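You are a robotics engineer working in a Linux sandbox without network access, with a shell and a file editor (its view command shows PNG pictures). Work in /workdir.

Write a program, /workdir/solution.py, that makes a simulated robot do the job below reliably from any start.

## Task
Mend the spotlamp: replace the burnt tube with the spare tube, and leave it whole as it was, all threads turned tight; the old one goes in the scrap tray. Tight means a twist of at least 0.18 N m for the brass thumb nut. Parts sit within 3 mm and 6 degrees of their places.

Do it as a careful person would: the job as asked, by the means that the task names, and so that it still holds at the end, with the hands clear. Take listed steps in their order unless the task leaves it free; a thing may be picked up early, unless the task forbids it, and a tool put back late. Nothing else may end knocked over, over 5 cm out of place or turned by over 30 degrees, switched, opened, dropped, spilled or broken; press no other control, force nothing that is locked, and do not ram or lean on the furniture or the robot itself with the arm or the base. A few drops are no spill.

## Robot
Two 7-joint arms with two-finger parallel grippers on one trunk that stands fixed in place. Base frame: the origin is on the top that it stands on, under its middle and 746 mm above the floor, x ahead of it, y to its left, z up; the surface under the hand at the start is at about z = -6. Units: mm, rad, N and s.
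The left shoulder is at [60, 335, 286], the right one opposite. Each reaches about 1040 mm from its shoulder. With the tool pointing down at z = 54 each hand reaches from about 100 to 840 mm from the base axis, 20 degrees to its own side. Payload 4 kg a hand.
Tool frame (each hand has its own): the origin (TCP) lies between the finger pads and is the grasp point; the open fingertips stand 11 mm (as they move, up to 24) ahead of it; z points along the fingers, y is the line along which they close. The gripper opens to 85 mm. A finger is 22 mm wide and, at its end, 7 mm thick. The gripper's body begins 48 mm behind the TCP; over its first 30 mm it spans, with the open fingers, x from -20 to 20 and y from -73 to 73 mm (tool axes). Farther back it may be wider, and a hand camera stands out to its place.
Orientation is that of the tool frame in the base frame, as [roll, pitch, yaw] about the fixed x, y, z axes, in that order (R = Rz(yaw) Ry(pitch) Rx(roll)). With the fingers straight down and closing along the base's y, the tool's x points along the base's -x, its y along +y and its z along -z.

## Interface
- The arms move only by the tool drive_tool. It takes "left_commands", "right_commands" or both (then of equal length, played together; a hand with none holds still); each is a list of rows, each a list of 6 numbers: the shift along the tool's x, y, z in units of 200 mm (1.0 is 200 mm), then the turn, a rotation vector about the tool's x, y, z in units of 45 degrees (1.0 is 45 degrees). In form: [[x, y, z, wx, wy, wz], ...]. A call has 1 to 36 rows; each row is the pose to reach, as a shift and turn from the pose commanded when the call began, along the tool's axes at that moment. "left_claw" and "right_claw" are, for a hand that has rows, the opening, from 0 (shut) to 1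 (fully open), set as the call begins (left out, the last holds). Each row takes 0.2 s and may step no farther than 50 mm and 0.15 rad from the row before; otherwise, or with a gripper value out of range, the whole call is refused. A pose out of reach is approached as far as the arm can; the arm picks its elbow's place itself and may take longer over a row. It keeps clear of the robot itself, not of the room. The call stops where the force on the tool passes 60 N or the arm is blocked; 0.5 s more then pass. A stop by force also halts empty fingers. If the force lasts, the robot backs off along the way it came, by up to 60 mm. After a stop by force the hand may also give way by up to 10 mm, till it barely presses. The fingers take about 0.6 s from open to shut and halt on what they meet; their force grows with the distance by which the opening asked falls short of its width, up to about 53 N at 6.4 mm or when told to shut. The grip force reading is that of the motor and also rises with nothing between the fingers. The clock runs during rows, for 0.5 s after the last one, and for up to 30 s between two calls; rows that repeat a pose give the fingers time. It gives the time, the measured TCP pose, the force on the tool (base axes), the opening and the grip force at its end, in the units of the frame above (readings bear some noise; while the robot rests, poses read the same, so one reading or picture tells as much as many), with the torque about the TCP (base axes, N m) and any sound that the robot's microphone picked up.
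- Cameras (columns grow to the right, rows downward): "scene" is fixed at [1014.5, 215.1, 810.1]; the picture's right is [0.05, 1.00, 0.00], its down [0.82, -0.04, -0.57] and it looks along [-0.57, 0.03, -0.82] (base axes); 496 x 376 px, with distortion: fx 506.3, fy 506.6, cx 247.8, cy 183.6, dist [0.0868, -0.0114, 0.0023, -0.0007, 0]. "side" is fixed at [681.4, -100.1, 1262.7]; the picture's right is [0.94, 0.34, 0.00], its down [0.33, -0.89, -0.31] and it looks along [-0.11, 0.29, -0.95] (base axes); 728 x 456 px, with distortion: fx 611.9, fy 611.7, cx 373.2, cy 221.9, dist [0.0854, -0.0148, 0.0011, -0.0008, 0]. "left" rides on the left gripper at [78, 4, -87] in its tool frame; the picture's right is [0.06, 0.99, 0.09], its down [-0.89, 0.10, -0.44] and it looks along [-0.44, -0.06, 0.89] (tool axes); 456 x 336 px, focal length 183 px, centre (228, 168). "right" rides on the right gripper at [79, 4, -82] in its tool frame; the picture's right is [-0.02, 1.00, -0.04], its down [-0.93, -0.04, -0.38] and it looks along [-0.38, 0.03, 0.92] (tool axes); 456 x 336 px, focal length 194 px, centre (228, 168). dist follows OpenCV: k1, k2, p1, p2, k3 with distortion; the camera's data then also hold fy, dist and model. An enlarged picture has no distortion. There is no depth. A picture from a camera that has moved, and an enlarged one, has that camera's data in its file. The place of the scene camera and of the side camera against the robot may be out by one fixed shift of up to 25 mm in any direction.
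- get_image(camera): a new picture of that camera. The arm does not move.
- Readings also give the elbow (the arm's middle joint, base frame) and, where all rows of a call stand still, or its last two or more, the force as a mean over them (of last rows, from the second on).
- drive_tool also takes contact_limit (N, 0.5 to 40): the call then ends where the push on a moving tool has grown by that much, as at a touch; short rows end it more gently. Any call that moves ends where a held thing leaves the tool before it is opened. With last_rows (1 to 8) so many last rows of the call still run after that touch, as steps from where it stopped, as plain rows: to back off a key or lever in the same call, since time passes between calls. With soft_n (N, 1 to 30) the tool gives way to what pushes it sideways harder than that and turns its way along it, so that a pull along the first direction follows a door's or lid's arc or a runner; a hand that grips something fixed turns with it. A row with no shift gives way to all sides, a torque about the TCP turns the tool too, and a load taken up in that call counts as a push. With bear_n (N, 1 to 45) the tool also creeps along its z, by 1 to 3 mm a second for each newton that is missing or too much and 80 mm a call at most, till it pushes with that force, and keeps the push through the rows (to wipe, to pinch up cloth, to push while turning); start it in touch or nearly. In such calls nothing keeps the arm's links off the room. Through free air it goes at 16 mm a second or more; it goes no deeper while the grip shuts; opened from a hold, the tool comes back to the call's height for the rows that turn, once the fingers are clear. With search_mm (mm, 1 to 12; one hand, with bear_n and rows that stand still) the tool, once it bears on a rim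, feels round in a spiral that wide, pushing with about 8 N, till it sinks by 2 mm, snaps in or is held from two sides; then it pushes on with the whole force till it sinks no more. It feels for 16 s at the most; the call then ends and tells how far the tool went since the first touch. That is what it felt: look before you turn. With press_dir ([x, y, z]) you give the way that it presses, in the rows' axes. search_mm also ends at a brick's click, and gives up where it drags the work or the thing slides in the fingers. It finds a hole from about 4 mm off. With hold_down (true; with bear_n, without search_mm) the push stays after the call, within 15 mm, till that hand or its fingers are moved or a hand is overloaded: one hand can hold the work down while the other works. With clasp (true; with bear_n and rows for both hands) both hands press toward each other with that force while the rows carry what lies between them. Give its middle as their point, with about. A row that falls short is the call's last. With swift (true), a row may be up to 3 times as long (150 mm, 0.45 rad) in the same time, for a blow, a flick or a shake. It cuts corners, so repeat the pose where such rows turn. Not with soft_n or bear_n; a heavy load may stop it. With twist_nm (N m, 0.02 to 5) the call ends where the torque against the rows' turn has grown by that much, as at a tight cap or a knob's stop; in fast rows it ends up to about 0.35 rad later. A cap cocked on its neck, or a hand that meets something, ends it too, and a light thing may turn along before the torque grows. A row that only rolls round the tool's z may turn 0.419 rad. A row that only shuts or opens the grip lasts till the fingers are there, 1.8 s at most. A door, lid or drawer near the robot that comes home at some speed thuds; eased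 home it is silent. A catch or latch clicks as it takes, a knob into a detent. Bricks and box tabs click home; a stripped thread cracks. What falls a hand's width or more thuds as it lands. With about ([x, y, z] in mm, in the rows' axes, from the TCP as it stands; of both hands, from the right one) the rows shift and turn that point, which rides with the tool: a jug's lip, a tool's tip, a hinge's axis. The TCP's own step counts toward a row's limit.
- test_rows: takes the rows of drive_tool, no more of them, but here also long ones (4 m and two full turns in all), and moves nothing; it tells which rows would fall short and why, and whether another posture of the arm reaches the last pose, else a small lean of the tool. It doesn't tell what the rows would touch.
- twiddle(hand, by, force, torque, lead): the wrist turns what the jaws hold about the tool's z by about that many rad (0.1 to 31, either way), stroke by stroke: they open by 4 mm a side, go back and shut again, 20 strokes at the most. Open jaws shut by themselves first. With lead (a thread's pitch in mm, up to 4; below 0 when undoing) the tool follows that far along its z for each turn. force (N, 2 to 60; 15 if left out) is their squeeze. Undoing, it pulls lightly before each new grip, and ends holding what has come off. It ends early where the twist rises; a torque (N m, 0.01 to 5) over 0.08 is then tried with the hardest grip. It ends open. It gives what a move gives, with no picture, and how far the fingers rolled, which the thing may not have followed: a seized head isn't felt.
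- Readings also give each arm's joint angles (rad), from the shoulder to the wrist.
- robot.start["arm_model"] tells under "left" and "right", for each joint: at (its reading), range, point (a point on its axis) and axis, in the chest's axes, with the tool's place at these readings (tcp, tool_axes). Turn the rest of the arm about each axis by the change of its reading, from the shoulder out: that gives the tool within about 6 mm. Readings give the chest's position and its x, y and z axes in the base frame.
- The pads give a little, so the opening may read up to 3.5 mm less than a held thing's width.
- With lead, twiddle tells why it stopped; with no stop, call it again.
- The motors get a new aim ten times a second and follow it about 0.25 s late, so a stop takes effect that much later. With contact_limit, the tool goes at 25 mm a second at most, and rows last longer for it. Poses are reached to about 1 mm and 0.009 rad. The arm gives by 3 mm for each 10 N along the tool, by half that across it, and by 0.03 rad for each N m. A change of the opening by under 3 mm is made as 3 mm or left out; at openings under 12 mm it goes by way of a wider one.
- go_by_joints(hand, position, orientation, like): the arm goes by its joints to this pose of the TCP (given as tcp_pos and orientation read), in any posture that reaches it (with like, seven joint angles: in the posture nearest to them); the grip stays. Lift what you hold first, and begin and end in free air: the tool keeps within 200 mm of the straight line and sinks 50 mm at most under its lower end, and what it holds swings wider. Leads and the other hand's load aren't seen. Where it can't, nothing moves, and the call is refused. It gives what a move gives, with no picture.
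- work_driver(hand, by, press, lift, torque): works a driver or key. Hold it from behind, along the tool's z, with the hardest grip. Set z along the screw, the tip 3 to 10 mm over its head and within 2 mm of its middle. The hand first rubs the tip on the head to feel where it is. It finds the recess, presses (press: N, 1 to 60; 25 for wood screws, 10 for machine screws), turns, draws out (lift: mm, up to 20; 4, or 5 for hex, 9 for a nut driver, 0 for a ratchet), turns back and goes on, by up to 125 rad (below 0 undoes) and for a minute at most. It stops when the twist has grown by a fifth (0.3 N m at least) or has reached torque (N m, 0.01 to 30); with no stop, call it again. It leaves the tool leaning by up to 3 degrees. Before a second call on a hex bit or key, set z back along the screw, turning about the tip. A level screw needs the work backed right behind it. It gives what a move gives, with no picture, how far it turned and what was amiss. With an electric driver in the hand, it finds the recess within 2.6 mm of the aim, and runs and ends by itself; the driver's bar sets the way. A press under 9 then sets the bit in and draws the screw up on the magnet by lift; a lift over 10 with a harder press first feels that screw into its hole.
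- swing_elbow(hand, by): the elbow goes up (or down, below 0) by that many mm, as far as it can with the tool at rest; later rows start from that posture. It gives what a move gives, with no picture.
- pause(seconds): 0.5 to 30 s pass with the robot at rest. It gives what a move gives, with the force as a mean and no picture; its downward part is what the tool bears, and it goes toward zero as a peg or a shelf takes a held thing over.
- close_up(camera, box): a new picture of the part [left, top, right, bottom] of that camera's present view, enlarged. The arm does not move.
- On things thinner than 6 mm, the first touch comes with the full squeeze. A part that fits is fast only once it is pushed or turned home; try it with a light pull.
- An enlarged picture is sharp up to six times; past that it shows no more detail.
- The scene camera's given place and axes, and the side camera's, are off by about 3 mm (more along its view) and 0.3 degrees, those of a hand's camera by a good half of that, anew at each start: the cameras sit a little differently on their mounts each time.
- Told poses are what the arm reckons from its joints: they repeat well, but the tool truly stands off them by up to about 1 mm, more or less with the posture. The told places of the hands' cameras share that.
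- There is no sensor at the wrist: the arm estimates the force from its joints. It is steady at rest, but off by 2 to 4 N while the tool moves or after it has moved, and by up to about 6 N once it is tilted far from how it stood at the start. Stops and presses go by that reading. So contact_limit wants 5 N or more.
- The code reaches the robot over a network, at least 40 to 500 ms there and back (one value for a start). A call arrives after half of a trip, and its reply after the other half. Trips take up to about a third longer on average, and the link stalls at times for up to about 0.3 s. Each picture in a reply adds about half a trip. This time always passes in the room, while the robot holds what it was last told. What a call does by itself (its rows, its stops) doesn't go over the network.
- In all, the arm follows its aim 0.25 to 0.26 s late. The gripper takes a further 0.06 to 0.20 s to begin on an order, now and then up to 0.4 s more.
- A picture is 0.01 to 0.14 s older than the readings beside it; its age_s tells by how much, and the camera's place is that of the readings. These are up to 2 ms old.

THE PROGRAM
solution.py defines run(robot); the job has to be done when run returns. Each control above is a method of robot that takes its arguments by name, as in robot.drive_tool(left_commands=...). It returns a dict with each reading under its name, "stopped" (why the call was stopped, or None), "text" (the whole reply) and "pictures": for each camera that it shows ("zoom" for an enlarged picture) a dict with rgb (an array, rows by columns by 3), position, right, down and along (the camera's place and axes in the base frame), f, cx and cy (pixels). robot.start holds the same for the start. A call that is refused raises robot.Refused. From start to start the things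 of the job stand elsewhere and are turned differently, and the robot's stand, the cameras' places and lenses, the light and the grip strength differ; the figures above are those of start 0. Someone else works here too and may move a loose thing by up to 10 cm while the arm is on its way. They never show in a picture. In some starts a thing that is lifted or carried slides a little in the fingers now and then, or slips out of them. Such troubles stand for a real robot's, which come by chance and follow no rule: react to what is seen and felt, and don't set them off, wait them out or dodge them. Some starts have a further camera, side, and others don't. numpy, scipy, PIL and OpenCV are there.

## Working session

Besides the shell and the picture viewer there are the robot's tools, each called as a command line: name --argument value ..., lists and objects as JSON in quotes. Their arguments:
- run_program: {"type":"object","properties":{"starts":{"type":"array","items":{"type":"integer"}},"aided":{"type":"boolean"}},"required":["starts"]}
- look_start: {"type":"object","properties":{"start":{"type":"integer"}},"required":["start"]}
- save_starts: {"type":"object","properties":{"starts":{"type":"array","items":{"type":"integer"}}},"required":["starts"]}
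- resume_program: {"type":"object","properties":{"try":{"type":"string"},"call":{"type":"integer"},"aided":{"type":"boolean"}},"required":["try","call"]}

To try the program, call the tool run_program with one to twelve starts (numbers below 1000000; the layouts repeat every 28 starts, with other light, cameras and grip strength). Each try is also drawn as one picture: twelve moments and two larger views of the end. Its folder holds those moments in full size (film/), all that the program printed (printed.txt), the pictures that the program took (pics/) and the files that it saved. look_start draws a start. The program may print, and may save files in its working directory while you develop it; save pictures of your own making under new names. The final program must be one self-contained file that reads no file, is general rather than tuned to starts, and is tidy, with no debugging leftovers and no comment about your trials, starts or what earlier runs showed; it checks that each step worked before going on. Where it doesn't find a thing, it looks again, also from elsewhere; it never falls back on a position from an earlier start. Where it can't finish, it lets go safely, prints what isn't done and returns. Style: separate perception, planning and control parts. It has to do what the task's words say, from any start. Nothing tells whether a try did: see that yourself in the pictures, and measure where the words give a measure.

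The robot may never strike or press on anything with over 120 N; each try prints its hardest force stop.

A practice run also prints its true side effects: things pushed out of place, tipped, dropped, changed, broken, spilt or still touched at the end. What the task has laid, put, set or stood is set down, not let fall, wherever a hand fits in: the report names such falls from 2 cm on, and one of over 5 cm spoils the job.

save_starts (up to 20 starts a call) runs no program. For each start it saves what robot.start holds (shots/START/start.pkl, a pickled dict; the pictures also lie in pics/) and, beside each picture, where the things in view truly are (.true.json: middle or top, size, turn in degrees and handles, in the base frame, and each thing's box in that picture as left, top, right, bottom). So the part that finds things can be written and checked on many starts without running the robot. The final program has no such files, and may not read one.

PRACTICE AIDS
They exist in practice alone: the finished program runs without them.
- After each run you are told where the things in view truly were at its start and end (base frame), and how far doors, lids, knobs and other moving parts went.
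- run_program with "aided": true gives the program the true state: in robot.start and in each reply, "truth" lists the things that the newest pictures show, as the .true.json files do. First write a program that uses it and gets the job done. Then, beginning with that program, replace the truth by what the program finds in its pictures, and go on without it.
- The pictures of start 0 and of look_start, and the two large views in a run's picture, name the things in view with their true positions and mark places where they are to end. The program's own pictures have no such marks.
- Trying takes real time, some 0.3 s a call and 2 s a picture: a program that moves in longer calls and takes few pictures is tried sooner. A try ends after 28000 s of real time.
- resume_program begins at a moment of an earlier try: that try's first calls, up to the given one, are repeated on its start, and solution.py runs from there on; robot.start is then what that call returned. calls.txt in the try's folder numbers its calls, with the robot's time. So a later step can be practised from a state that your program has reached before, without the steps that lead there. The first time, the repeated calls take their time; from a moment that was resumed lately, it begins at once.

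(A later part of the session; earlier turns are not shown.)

```bash
cd /workdir && cat dev/lg.sh dev/c.sh; wc -l runs/026_start22/log.txt; cut -c1-260 runs/026_start22/log.txt | head -120
```

```text
#!/bin/bash
# lg.sh RUN [pattern]
grep -E "${2:-^(==|  \*)|STOP|twidd|Error|real}" /workdir/runs/$1/log.txt | sed -E "s/np.float64//g; s/ +/ /g; s/'TRUE', //; s/recognise //; s/STOP stopped in/STOP/; s/\((left|right) hand\)//; s/[']//g; s/\.0([],])/\1/g; s/,//g" | cut -c1-${W:-210}
#!/bin/bash
# c.sh RUN FROM TO : calls and traces between two call numbers
awk -v a=$2 -v b=$3 '/^[0-9]+ /{n=$1} n>=a && n<=b' /workdir/runs/$1/log.txt | sed -E "s/np.float64//g; s/ +/ /g; s/'TRUE', //; s/recognise //; s/STOP stopped in/STOP/; s/\((left|right) hand\)//; s/[']//g; s/\.0([],])/\1/g; s/,//g; s/the twist at the wrist rose to the torque asked for/TORQUE/; s/fingers rolled/rolled/" | cut -c1-${W:-230}
382 runs/026_start22/log.txt
== step 11 do_up_nut ['far thumb nut'] call 297
298 drive l 3 {'left_c': 1.0} t 742.6 [641.4, 141.7, 157.8] h32.6 [0.2 0.3] F [-2.0, 1.1, -0.6] Tz 0.07 w 84.7 g 0.0 j -0.796 j1 0.1 e565  
  * #0 recognise GRILLE [660.87 153.16  59.67] yaw 32.6 tilt 0.2 d [-0.24 -0.24  0.18] sup 0.97 col 0.88 ('TRUE', [660.0, 154.0, 72.0], 32.0, 0, 58.0)
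  * #1 studs STUDS [661.2  152.66  -5.8 ] yaw 32.3 tilt 0.0 d [ 0.01 -0.6  -0.  ] sup 0.83 col 0.47 ('TRUE', [661.0, 154.0, 34.0], 32.0, 0, -7.0)
303 drive l 10 {'left_c': 1.0} t 745.8 [540.7, 297.8, 77.4] h-4.4 [-0.  -0.2] F [-2.4, 0.0, -0.1] Tz -0.03 w 84.7 g 0.0 j 0.023 j1 -0.0 e614  
  * #2 recognise NUT [618.48 293.19  -5.91] yaw -0.0 tilt 0.0 d [ 0.85  0.99 -0.1 ] sup 0.97 col 0.95 ('TRUE', [617.0, 293.0, 1.0], 36.0, 0, -7.0)
305 drive l 8 {'left_c': 0.43} t 748.1 [618.9, 293.1, 53.1] h-0.1 [-0.1  0. ] F [-0.7, 0.4, -0.7] Tz 0.01 w 36.8 g 0.1 j -0.037 j1 0.0 e562  
  * #3 recognise NUT [618.02 292.42  -5.84] yaw 0.0 tilt 0.0 d [-0.46 -0.78  0.07] sup 0.92 col 0.95 ('TRUE', [617.0, 293.0, 1.0], 36.0, 0, -7.0)
307 drive l 9 {'contac': 6.5} t 750.5 [619.0, 293.3, 20.1] h-0.1 [-0.1  0. ] F [-0.7, 0.8, -0.6] Tz 0.04 w 36.8 g 0.1 j -0.033 j1 0.0 e545  
  * short -0.434 [0.52 0.11]
308 drive l 2  t 751.5 [619.1, 293.3, 20.6] h-0.1 [-0.1 -0.1] F [-0.8, 0.8, -0.4] Tz 0.04 w 36.8 g 0.0 j -0.033 j1 0.0 e546  
309 drive l 2  t 752.5 [618.1, 293.2, 20.8] h-0.1 [-0.1 -0.1] F [-0.4, 0.7, -0.8] Tz 0.05 w 36.8 g 0.1 j -0.035 j1 0.0 e546  
310 drive l 3 {'left_c': 0.0} t 754.0 [618.2, 293.7, 21.0] h0.0 [ 0.2 -0. ] F [-1.6, -0.6, 0.0] Tz 0.05 w 22.8 g 71.6 j -0.04 j1 0.0 e546  
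311 drive l 5 {'contac': 10} t 755.6 [618.0, 293.9, 42.8] h0.0 [ 0.2 -0. ] F [-2.2, 0.1, -1.7] Tz 0.0 w 22.8 g 71.7 j -0.04 j1 0.0 e558  
312 drive l 10  t 758.2 [658.9, 214.4, 144.2] h-11.1 [0.1 0.3] F [-2.1, 0.5, -0.6] Tz 0.06 w 22.8 g 71.7 j 0.002 j1 -0.0 e563  
  * #4 studs STUDS [661.84 153.72  -5.8 ] yaw 32.3 tilt 0.0 d [ 1.11  0.55 -0.  ] sup 0.96 col 0.57 ('TRUE', [661.0, 154.0, 34.0], 32.0, 0, -7.0)
314 drive l 5  t 759.9 [734.2, 199.8, 128.6] h-0.2 [ 0.  -0.4] F [-1.2, 0.9, -0.8] Tz 0.01 w 22.8 g 71.9 j -0.173 j1 0.0 e480  
  * #5 recognise NUT [733.71 199.33 101.79] yaw -0.2 tilt 0.4 d [-0.96  0.11  0.1 ] sup 1.00 col 0.95 ('TRUE', [734.0, 200.0, 108.0], 36.0, 0, 101.0)
  * held [-0.96 -0.11 -0.1 ] [-0. -0.  0.]
316 drive l 7  t 762.0 [735.8, 200.3, 103.6] h-0.1 [0.4 0.3] F [-1.0, -0.2, -0.4] Tz 0.12 w 22.8 g 72.0 j -0.173 j1 0.0 e466  
317 drive l 13 {'contac': 6.5} t 765.4 [735.5, 200.3, 95.3] h-0.1 [0.3 0.3] F [-1.4, 0.2, -0.1] Tz 0.07 w 22.8 g 71.8 j -0.173 j1 0.0 e465 STOP stopped in row 13 (left hand): touch 
  * short -0.442 [-0.02 -0.03]
318 drive l 3  t 766.6 [735.5, 200.3, 95.3] h-0.1 [0.2 0.1] F [-0.1, -0.2, -0.5] Tz 0.11 w 22.8 g 71.5 j -0.173 j1 0.0 e466  
319 drive l 2  t 767.6 [735.0, 200.8, 95.5] h-0.1 [-0.1 -0.2] F [0.8, 0.4, 0.0] Tz 0.11 w 22.8 g 71.6 j -0.171 j1 0.0 e470  
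320 drive l 2  t 768.6 [735.0, 200.6, 95.4] h-0.1 [-0.  -0.3] F [1.3, 1.0, -0.3] Tz 0.11 w 22.8 g 72.0 j -0.171 j1 0.0 e470  
321 twidd l 0 {'by': 15.0, 'force': 50.0, 'torque': 0.12, 'lead': 1.0} t 832.8 [732.7, 200.1, 93.6] h-140.0 [0.2 0.7] F [-1.5, 0.3, -0.1] Tz 0.05 w 34.6 g 0.1 j 2.138 j1 -0.1 e457  ['fingers rolled: 14.992']
322 drive l 3  t 834.0 [734.7, 199.9, 93.3] h-140.0 [-0.1  0.2] F [-1.5, 0.7, 0.8] Tz 0.07 w 34.6 g 0.0 j 2.138 j1 -0.1 e459  
323 twidd l 0 {'by': 15.0, 'force': 50.0, 'torque': 0.12, 'lead': 1.0} t 894.9 [732.5, 200.4, 91.9] h179.7 [0.7 0.3] F [-1.1, -0.1, 0.3] Tz 0.12 w 34.6 g 0.0 j 2.803 j1 -0.1 e454  ['fingers rolled: 13.265']
324 drive l 7  t 896.9 [734.9, 200.0, 91.6] h-145.9 [-0.1  0. ] F [-0.7, -0.1, -0.1] Tz -0.07 w 34.6 g 0.0 j 2.239 j1 -0.1 e459  
325 twidd l 0 {'by': 15.0, 'force': 50.0, 'torque': 0.12, 'lead': 1.0} t 923.8 [733.3, 199.9, 92.1] h-78.0 [-0.1  0.3] F [-1.1, 0.1, 0.6] Tz 0.0 w 34.3 g 0.2 j 1.117 j1 -0.1 e465 STOP the twist at the wrist rose to the torque asked for ['fingers rolled: 2.548'
326 drive l 3  t 925.0 [734.6, 200.2, 92.3] h-78.0 [-0.1  0.3] F [-1.4, -0.1, 0.7] Tz 0.0 w 34.3 g 0.0 j 1.119 j1 -0.1 e463  
327 drive l 3 {'left_c': 0.0} t 926.7 [734.3, 200.1, 91.4] h-77.9 [ 0.  -0.1] F [-0.9, 0.0, -0.3] Tz 0.09 w 24.1 g 71.7 j 1.114 j1 -0.1 e466  
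328 drive l 5 {'bear_n': 12} t 928.3 [735.0, 200.1, 91.6] h-78.0 [ 0.1 -0.3] F [-6.0, 0.0, 10.8] Tz 0.0 w 24.1 g 72.0 j 1.114 j1 -0.1 e466  
329 drive l 7 {'bear_n': 12, 'twist_': 0.55} t 930.2 [736.3, 200.1, 91.3] h-86.2 [-0.2 -0.3] F [-3.4, 1.6, 12.2] Tz 0.23 w 24.1 g 71.9 j 1.251 j1 -0.1 e464  
330 drive l 7 {'bear_n': 12, 'twist_': 0.55} t 932.2 [737.0, 200.2, 91.4] h-95.4 [-0.1 -0.3] F [-5.5, 0.4, 13.9] Tz 0.19 w 24.1 g 71.6 j 1.403 j1 -0.1 e462  
331 drive l 7 {'bear_n': 12, 'twist_': 0.55} t 935.0 [737.7, 200.2, 91.1] h-104.1 [-0.1 -0.6] F [-0.8, 1.0, 11.6] Tz 0.41 w 24.1 g 71.4 j 1.546 j1 -0.1 e463  
332 drive l 3 {'left_c': 0.4} t 936.1 [736.4, 200.0, 86.1] h-105.1 [ 0.1 -0.2] F [-0.4, -0.5, 4.6] Tz 0.08 w 34.3 g 0.0 j 1.56 j1 -0.1 e460  
  * wrench 0.000 0.410
333 drive l 3  t 937.3 [732.7, 200.4, 86.3] h-105.2 [0.1 0.1] F [-1.5, 0.7, 0.2] Tz 0.05 w 34.3 g 0.0 j 1.559 j1 -0.1 e464  
334 drive l 2  t 938.2 [734.5, 199.6, 88.6] h-105.2 [0.1 0.1] F [-0.8, 0.6, -0.2] Tz 0.06 w 34.3 g 0.0 j 1.562 j1 -0.1 e461  
335 drive l 2  t 939.2 [734.5, 199.7, 89.7] h-105.2 [-0.3 -0. ] F [-1.5, -0.6, 0.0] Tz 0.02 w 34.3 g 0.0 j 1.564 j1 -0.1 e463  
336 twidd l 0 {'by': 0.35, 'force': 50.0, 'torque': 0.12, 'lead': 1.0} t 944.7 [734.8, 200.0, 90.0] h-125.0 [-0.2  0.1] F [-1.6, 0.4, -0.1] Tz 0.03 w 35.7 g 0.0 j 1.892 j1 -0.1 e460  ['fingers rolled: 0.349']
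337 drive l 3  t 945.9 [734.8, 200.0, 90.0] h-125.0 [-0.2  0.1] F [-1.6, 0.4, -0.3] Tz 0.04 w 35.7 g 0.1 j 1.892 j1 -0.1 e460  
338 twidd l 0 {'by': 15.0, 'force': 50.0, 'torque': 0.12, 'lead': 1.0} t 993.0 [734.5, 201.9, 88.6] h21.4 [ 0.  -0.1] F [-0.7, -0.7, -0.9] Tz 0.03 w 36.4 g 0.0 j -0.518 j1 0.0 e468 STOP the twist at the wrist rose to the torque asked for ['heard: thud', 'finge
339 drive l 3  t 994.1 [735.3, 199.7, 92.3] h21.4 [ 0.  -0.1] F [-1.7, -0.4, -0.8] Tz 0.04 w 36.4 g 0.0 j -0.522 j1 0.0 e467  
340 drive l 3 {'left_c': 0.0} t 995.5 [735.2, 200.1, 92.5] h21.4 [ 0.1 -0.1] F [-1.9, 1.1, 0.3] Tz 0.08 w 24.1 g 71.6 j -0.524 j1 0.0 e467  
341 drive l 5 {'bear_n': 12} t 997.0 [735.7, 199.6, 92.1] h21.4 [ 0.1 -0.5] F [-6.6, 1.9, 12.2] Tz 0.11 w 24.1 g 71.4 j -0.522 j1 0.0 e469  
342 drive l 7 {'bear_n': 12, 'twist_': 0.55} t 999.4 [737.3, 199.5, 91.4] h12.6 [-0.1 -0.4] F [-4.0, 1.3, 11.9] Tz 0.11 w 23.4 g 71.3 j -0.375 j1 0.0 e467  
343 drive l 7 {'bear_n': 12, 'twist_': 0.55} t 1001.8 [738.1, 198.1, 91.3] h3.7 [-0.1 -0.9] F [-0.1, -0.4, 12.9] Tz 0.22 w 22.8 g 71.3 j -0.232 j1 0.0 e469  
344 drive l 7 {'bear_n': 12, 'twist_': 0.55} t 1003.7 [738.4, 198.6, 91.0] h-4.9 [-0.1 -0.9] F [-0.8, -0.2, 10.2] Tz 0.64 w 23.1 g 71.9 j -0.093 j1 0.0 e468  
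345 drive l 3 {'left_c': 0.39} t 1004.9 [736.8, 199.0, 86.2] h-5.9 [-0.4 -0.5] F [1.1, 0.9, 4.7] Tz 0.06 w 32.9 g 0.0 j -0.072 j1 -0.0 e467  
  * wrench 0.110 0.530
346 drive l 3  t 1006.1 [732.7, 199.9, 86.5] h-6.0 [0.4 0.3] F [-2.0, -0.5, 0.8] Tz 0.03 w 32.9 g 0.4 j -0.075 j1 0.0 e466  
347 drive l 2  t 1007.0 [734.8, 200.8, 88.6] h-5.9 [-0.1  0.2] F [-0.9, 0.3, -0.1] Tz 0.07 w 32.9 g 0.1 j -0.072 j1 -0.0 e465  
348 drive l 2  t 1008.0 [735.0, 199.7, 90.0] h-5.9 [-0.1  0.2] F [-0.6, -0.3, 0.1] Tz 0.05 w 32.9 g 0.2 j -0.073 j1 -0.0 e465  
349 twidd l 0 {'by': 0.35, 'force': 50.0, 'torque': 0.12, 'lead': 1.0} t 1019.8 [735.6, 199.4, 88.8] h-7.4 [ 0.1 -0.3] F [-1.0, 0.0, -0.1] Tz 0.02 w 34.3 g 0.1 j -0.051 j1 0.0 e467 STOP the twist at the wrist rose to the torque asked for ['fingers rolled: 0.01
350 drive l 6  t 1021.5 [735.6, 199.6, 119.0] h-7.4 [ 0.1 -0.3] F [-0.9, -0.9, -1.2] Tz 0.04 w 34.3 g 0.0 j -0.051 j1 0.0 e476  
352 drive l 6 {'left_c': 1.0} t 1023.5 [658.8, 215.6, 147.7] h-11.4 [ 0.  -0.1] F [-0.6, -0.5, -1.1] Tz 0.14 w 85.0 g 0.0 j 0.016 j1 -0.0 e566  
  * #6 recognise NUT [736.5  200.08  63.87] yaw 32.3 tilt 0.0 d [ 1.48 -0.76  0.21] sup 0.58 col 0.47 ('TRUE', [744.0, 197.0, 71.0], 67.0, 2, 63.0)
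354 drive l 14 {'left_c': 1.0} t 1027.3 [723.2, 212.3, 251.7] h-97.2 [-0.9 -3.9] F [-1.7, 0.5, -0.2] Tz 0.0 w 85.0 g 0.0 j 1.447 j1 -0.1 e532  
  * rated [(np.float64(1.17), array([745., 197.,  64.]))]
359 drive l 14 {'left_c': 1.0} t 1031.1 [669.7, 212.8, 148.7] h-11.5 [-0.  -0.2] F [-2.2, -0.6, 0.3] Tz 0.02 w 85.0 g 0.1 j 0.01 j1 -0.0 e558  
  * #7 recognise NUT [745.68 196.74  63.61] yaw -0.4 tilt 0.0 d [ 0.47 -0.25 -0.05] sup 0.98 col 0.95 ('TRUE', [744.0, 197.0, 71.0], 67.0, 2, 63.0)
  * #8 recognise NUT [745.6  196.51  66.71] yaw -0.4 tilt 0.0 d [-0.08 -0.22  3.09] sup 0.94 col 0.97 ('TRUE', [744.0, 197.0, 71.0], 67.0, 2, 63.0)
  * raised 3.051
  * SETBACK the far thumb nut did not come tight on the grille
361 drive l 3 {'left_c': 1.0} t 1032.4 [669.8, 212.8, 148.5] h-11.6 [ 0.  -0.2] F [-2.0, -0.7, 0.2] Tz 0.02 w 85.0 g 0.2 j 0.012 j1 -0.0 e557  
362 drive l 5  t 1034.0 [670.0, 212.9, 178.3] h-11.6 [ 0.  -0.3] F [-2.4, -0.2, 0.1] Tz 0.01 w 85.0 g 0.1 j 0.012 j1 -0.0 e565  
== step 11 do_up_nut ['far thumb nut'] call 362
363 drive l 8 {'left_c': 1.0} t 1036.2 [641.5, 141.1, 158.1] h32.2 [-0.1 -0.2] F [-1.3, -0.1, -0.9] Tz 0.1 w 85.0 g 0.1 j -0.796 j1 0.1 e567  
  * #9 recognise GRILLE [668.43 156.06  69.89] yaw 32.0 tilt 16.0 d [ 6.82 -1.55 10.42] sup 0.12 col 0.33 ('TRUE', [754.0, 112.0, 71.0], 97.0, 2, 54.0)
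366 drive l 9 {'left_c': 1.0} t 1040.7 [653.1, 156.9, 248.4] h-16.5 [0.4 0.3] F [-0.2, 0.8, -0.1] Tz 0.07 w 85.0 g 0.1 j 0.0 j1 -0.0 e574  
  * rated [(np.float64(1.18), array([755., 113.,  59.])), (np.float64(1.05), array([757.,  98.,  59.])), (np.float64(1.0), array([753., 127.,  59.]))]
371 drive l 18 {'left_c': 1.0} t 1045.7 [745.5, 92.0, 158.3] h97.1 [-2.9 -7.4] F [-1.6, -0.4, 0.6] Tz 0.08 w 85.0 g 0.1 j -1.925 j1 0.1 e485  
  * #10 recognise GRILLE [754.62 111.77  58.98] yaw 97.0 tilt 1.9 d [-0.66  0.61  0.27] sup 0.93 col 0.88 ('TRUE', [754.0, 112.0, 71.0], 97.0, 2, 54.0)
374 drive l 18 {'left_c': 1.0} t 1050.2 [668.6, 213.2, 151.4] h-11.2 [ 0.  -0.4] F [-1.9, 0.1, 0.5] Tz -0.03 w 85.0 g 0.0 j -0.014 j1 -0.0 e560  
  * #11 recognise NUT [745.57 196.98  66.7 ] yaw 97.0 tilt 0.0 d [-0.72 -1.46  0.  ] sup 0.94 col 0.95 ('TRUE', [744.0, 197.0, 71.0], 67.0, 2, 63.0)
376 drive l 4 {'left_c': 0.43} t 1051.8 [745.2, 197.3, 124.4] h-11.1 [0.2 0.1] F [-1.7, -0.4, 0.1] Tz 0.04 w 36.4 g 0.1 j -0.003 j1 -0.0 e455  
  * #12 recognise NUT [745.72 196.07  66.75] yaw 97.0 tilt 0.0 d [-0.92 -0.04  0.05] sup 0.94 col 0.95 ('TRUE', [744.0, 197.0, 71.0], 67.0, 2, 63.0)
378 drive l 8 {'contac': 6.5} t 1054.1 [745.1, 197.5, 92.9] h-11.1 [0.3 0.2] F [-0.6, 0.3, -1.1] Tz 0.08 w 36.4 g 0.0 j -0.005 j1 -0.0 e448  
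  * short -0.241 [-0.47  0.52]
379 drive l 2  t 1055.1 [745.5, 196.3, 93.0] h-11.2 [0.2 0.1] F [-0.8, -0.4, -1.1] Tz 0.02 w 36.4 g 0.1 j -0.005 j1 -0.0 e448  
380 drive l 2  t 1056.0 [745.6, 197.4, 93.5] h-11.1 [-0.2  0. ] F [-0.9, -0.1, -0.4] Tz 0.01 w 36.4 g 0.1 j -0.002 j1 -0.0 e450  
381 drive l 3  t 1057.2 [745.6, 197.3, 93.3] h-11.1 [-0.2  0. ] F [-0.8, 0.0, -0.6] Tz 0.01 w 36.4 g 0.0 j -0.002 j1 -0.0 e450  
382 twidd l 0 {'by': -17.0, 'force': 50.0, 'torque': 0.12, 'lead': -1.0} t 1081.6 [745.8, 195.3, 93.6] h74.2 [0.3 0. ] F [-2.2, -0.5, -0.5] Tz 0.16 w 34.6 g 0.1 j -1.435 j1 0.0 e448 STOP the twist at the wrist rose to the torque asked for ['fingers rolled: -1.
383 drive l 18  t 1085.8 [745.2, 195.1, 94.6] h-48.2 [-0.1 -0. ] F [-1.5, 0.0, -0.9] Tz 0.03 w 34.6 g 0.1 j 0.616 j1 -0.0 e449  
384 drive l 3 {'left_c': 0.0} t 1087.3 [745.1, 195.0, 94.6] h-48.2 [-0.2  0.1] F [-0.7, -0.6, -0.4] Tz 0.12 w 24.1 g 71.4 j 0.616 j1 -0.0 e449  
385 drive l 10  t 1089.9 [745.5, 194.9, 94.5] h-122.4 [0.3 0.4] F [-1.2, 1.2, 0.8] Tz 0.12 w 24.1 g 71.7 j 1.862 j1 -0.1 e440  
386 drive l 10 {'twist_': 0.2} t 1092.5 [745.5, 195.3, 94.6] h-48.0 [0.3 0. ] F [-2.3, -0.3, 0.3] Tz 0.02 w 24.1 g 71.7 j 0.611 j1 -0.0 e448  
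387 drive l 22 {'twist_': 0.2} t 1093.7 [746.1, 195.8, 94.5] h-32.8 [0.3 0.3] F [-0.4, 1.1, 0.9] Tz -0.03 w 22.8 g 71.9 j 0.36 j1 -0.0 e445 STOP stopped in row 4 (left hand): the torque grew by the amount asked 
388 drive l 3 {'left_c': 0.39} t 1095.1 [745.5, 194.5, 94.5] h-32.8 [-0.2  0.1] F [-1.0, 0.3, 0.4] Tz 0.03 w 32.9 g 0.1 j 0.361 j1 -0.0 e448  
389 drive l 5  t 1096.7 [745.7, 193.4, 93.9] h-52.1 [0.4 0. ] F [-2.9, -0.1, -1.3] Tz -0.01 w 32.9 g 0.0 j 0.679 j1 -0.0 e446  
390 drive l 3 {'left_c': 0.0} t 1098.2 [745.7, 193.7, 94.2] h-52.1 [0.4 0.1] F [-4.2, 0.3, 0.6] Tz -0.18 w 24.1 g 72.2 j 0.679 j1 -0.0 e446  
391 drive l 15  t 1101.8 [747.3, 191.5, 93.3] h-165.5 [-0.  -0.1] F [0.7, -4.1, 0.0] Tz 0.85 w 23.4 g 72.4 j 2.585 j1 -0.1 e438  
392 drive l 15 {'twist_': 0.2} t 1104.9 [745.9, 193.0, 93.7] h-79.0 [0.1 0.2] F [-0.7, 0.2, -1.0] Tz 0.07 w 23.1 g 71.7 j 1.134 j1 -0.0 e443 STOP stopped in row 13 (left hand): the torque grew by the amount asked 
393 drive l 3 {'left_c': 0.39} t 1106.3 [745.3, 191.6, 93.8] h-79.5 [-0.2  0. ] F [-2.2, 0.2, -0.6] Tz 0.0 w 32.9 g 0.1 j 1.141 j1 -0.1 e446  
394 drive l 6  t 1108.1 [745.6, 191.8, 93.3] h-54.1 [ 0.3 -0.1] F [-1.0, -0.3, 0.0] Tz 0.08 w 32.9 g 0.0 j 0.714 j1 -0.0 e446  
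395 drive l 3 {'left_c': 0.0} t 1109.6 [745.5, 191.8, 93.3] h-54.1 [0.2 0. ] F [-0.2, -0.3, 0.0] Tz 0.13 w 23.4 g 71.3 j 0.714 j1 -0.0 e446  
396 drive l 15  t 1113.2 [746.8, 188.2, 92.7] h-167.6 [ 0.1 -0.3] F [2.5, -4.8, 0.4] Tz 0.95 w 23.4 g 71.2 j 2.616 j1 -0.1 e439  
397 drive l 15 {'twist_': 0.2} t 1117.2 [746.4, 190.5, 93.0] h-78.5 [ 0.4 -0. ] F [-1.0, 0.0, 1.6] Tz 0.0 w 23.1 g 71.9 j 1.122 j1 -0.0 e444 STOP stopped in row 14 (left hand): the torque grew by the amount asked 
398 drive l 3 {'left_c': 0.39} t 1118.8 [746.1, 190.1, 93.1] h-78.5 [ 0.4 -0. ] F [-2.1, -0.7, -0.2] Tz 0.05 w 32.9 g 0.0 j 1.122 j1 -0.0 e444  
399 drive l 6  t 1120.5 [746.3, 189.6, 123.1] h-78.5 [ 0.4 -0. ] F [-1.5, -0.5, -0.2] Tz 0.12 w 32.9 g 0.0 j 1.127 j1 -0.0 e449  
401 drive l 11 {'left_c': 1.0} t 1123.4 [668.2, 213.3, 151.0] h-11.3 [ 0.  -0.3] F [-2.5, 0.7, 1.0] Tz 0.05 w 84.7 g 0.0 j 0.026 j1 0.0 e560  
  * #13 recognise NUT [748.77 189.61  67.35] yaw 97.0 tilt 0.0 d [-8.43 -3.74  0.48] sup 0.68 col 0.37 ('TRUE', [748.0, 181.0, 72.0], 135.0, 2, 64.0)
403 drive l 11 {'left_c': 1.0} t 1126.8 [725.0, 209.6, 254.6] h-68.5 [-1.2 -4.7] F [-2.2, -0.1, -1.2] Tz 0.11 w 84.7 g 0.1 j 0.977 j1 -0.1 e538  
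  * rated [(np.float64(1.26), array([749., 181.,  64.]))]
408 drive l 10 {'left_c': 1.0} t 1129.7 [673.5, 199.4, 148.1] h-12.8 [ 0.2 -0.2] F [-1.7, 0.5, -0.4] Tz 0.04 w 84.7 g 0.0 j 0.024 j1 0.0 e552  
  * #14 recognise NUT [748.94 181.24  63.65] yaw -0.4 tilt 0.0 d [-0.05  0.12 -0.01] sup 0.98 col 0.95 ('TRUE', [748.0, 181.0, 72.0], 135.0, 2, 64.0)
  * #15 recognise NUT [748.74 181.18  65.51] yaw 179.6 tilt 0.0 d [0.21 0.06 1.86] sup 0.94 col 0.97 ('TRUE', [748.0, 181.0, 72.0], 135.0, 2, 64.0)
  * raised 1.854
  * SETBACK the far thumb nut did not come off
410 drive l 3 {'left_c': 1.0} t 1131.1 [673.5, 199.4, 148.0] h-12.9 [ 0.2 -0.2] F [-1.7, 0.6, -0.4] Tz 0.04 w 84.7 g 0.0 j 0.024 j1 0.0 e552  
411 drive l 5  t 1132.7 [673.6, 198.9, 178.3] h-12.9 [ 0.2 -0.2] F [-2.2, -0.7, 0.2] Tz 0.03 w 84.7 g 0.0 j 0.024 j1 0.0 e559  
== step 11 do_up_nut ['far thumb nut'] call 411
412 drive l 18 {'left_c': 1.0} t 1136.9 [744.4, 92.5, 157.3] h97.2 [-2.2 -7.1] F [-2.4, 0.2, 0.6] Tz 0.0 w 84.7 g 0.2 j -1.922 j1 0.1 e482  
  * #16 recognise GRILLE [752.09 107.56  50.1 ] yaw 95.8 tilt 19.9 d [-3.86  3.03 -9.37] sup 0.11 col 0.33 ('TRUE', [833.0, 170.0, 71.0], 173.0, 2, 54.0)
415 drive l 6 {'left_c': 1.0} t 1140.6 [724.0, 112.2, 247.2] h68.4 [-2.8 -8.4] F [-1.9, 0.5, -0.5] Tz 0.0 w 84.7 g 0.2 j -1.419 j1 0.1 e536  
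  * rated [(np.float64(1.17), array([833., 171.,  58.])), (np.float64(0.9), array([818., 173.,  59.])), (np.float64(0.87), array([803., 175.,  59.]))]
420 drive l 13 {'left_c': 1.0} t 1144.5 [791.8, 179.3, 199.7] h-7.2 [ -2.9 -13.3] F [-2.9, 1.0, -0.2] Tz -0.08 w 84.7 g 0.0 j -0.047 j1 0.0 e503  
  * #17 recognise GRILLE [833.31 170.21  58.64] yaw 173.0 tilt 1.8 d [-0.55  0.73  0.25] sup 0.95 col 0.89 ('TRUE', [833.0, 170.0, 71.0], 173.0, 2, 54.0)
```

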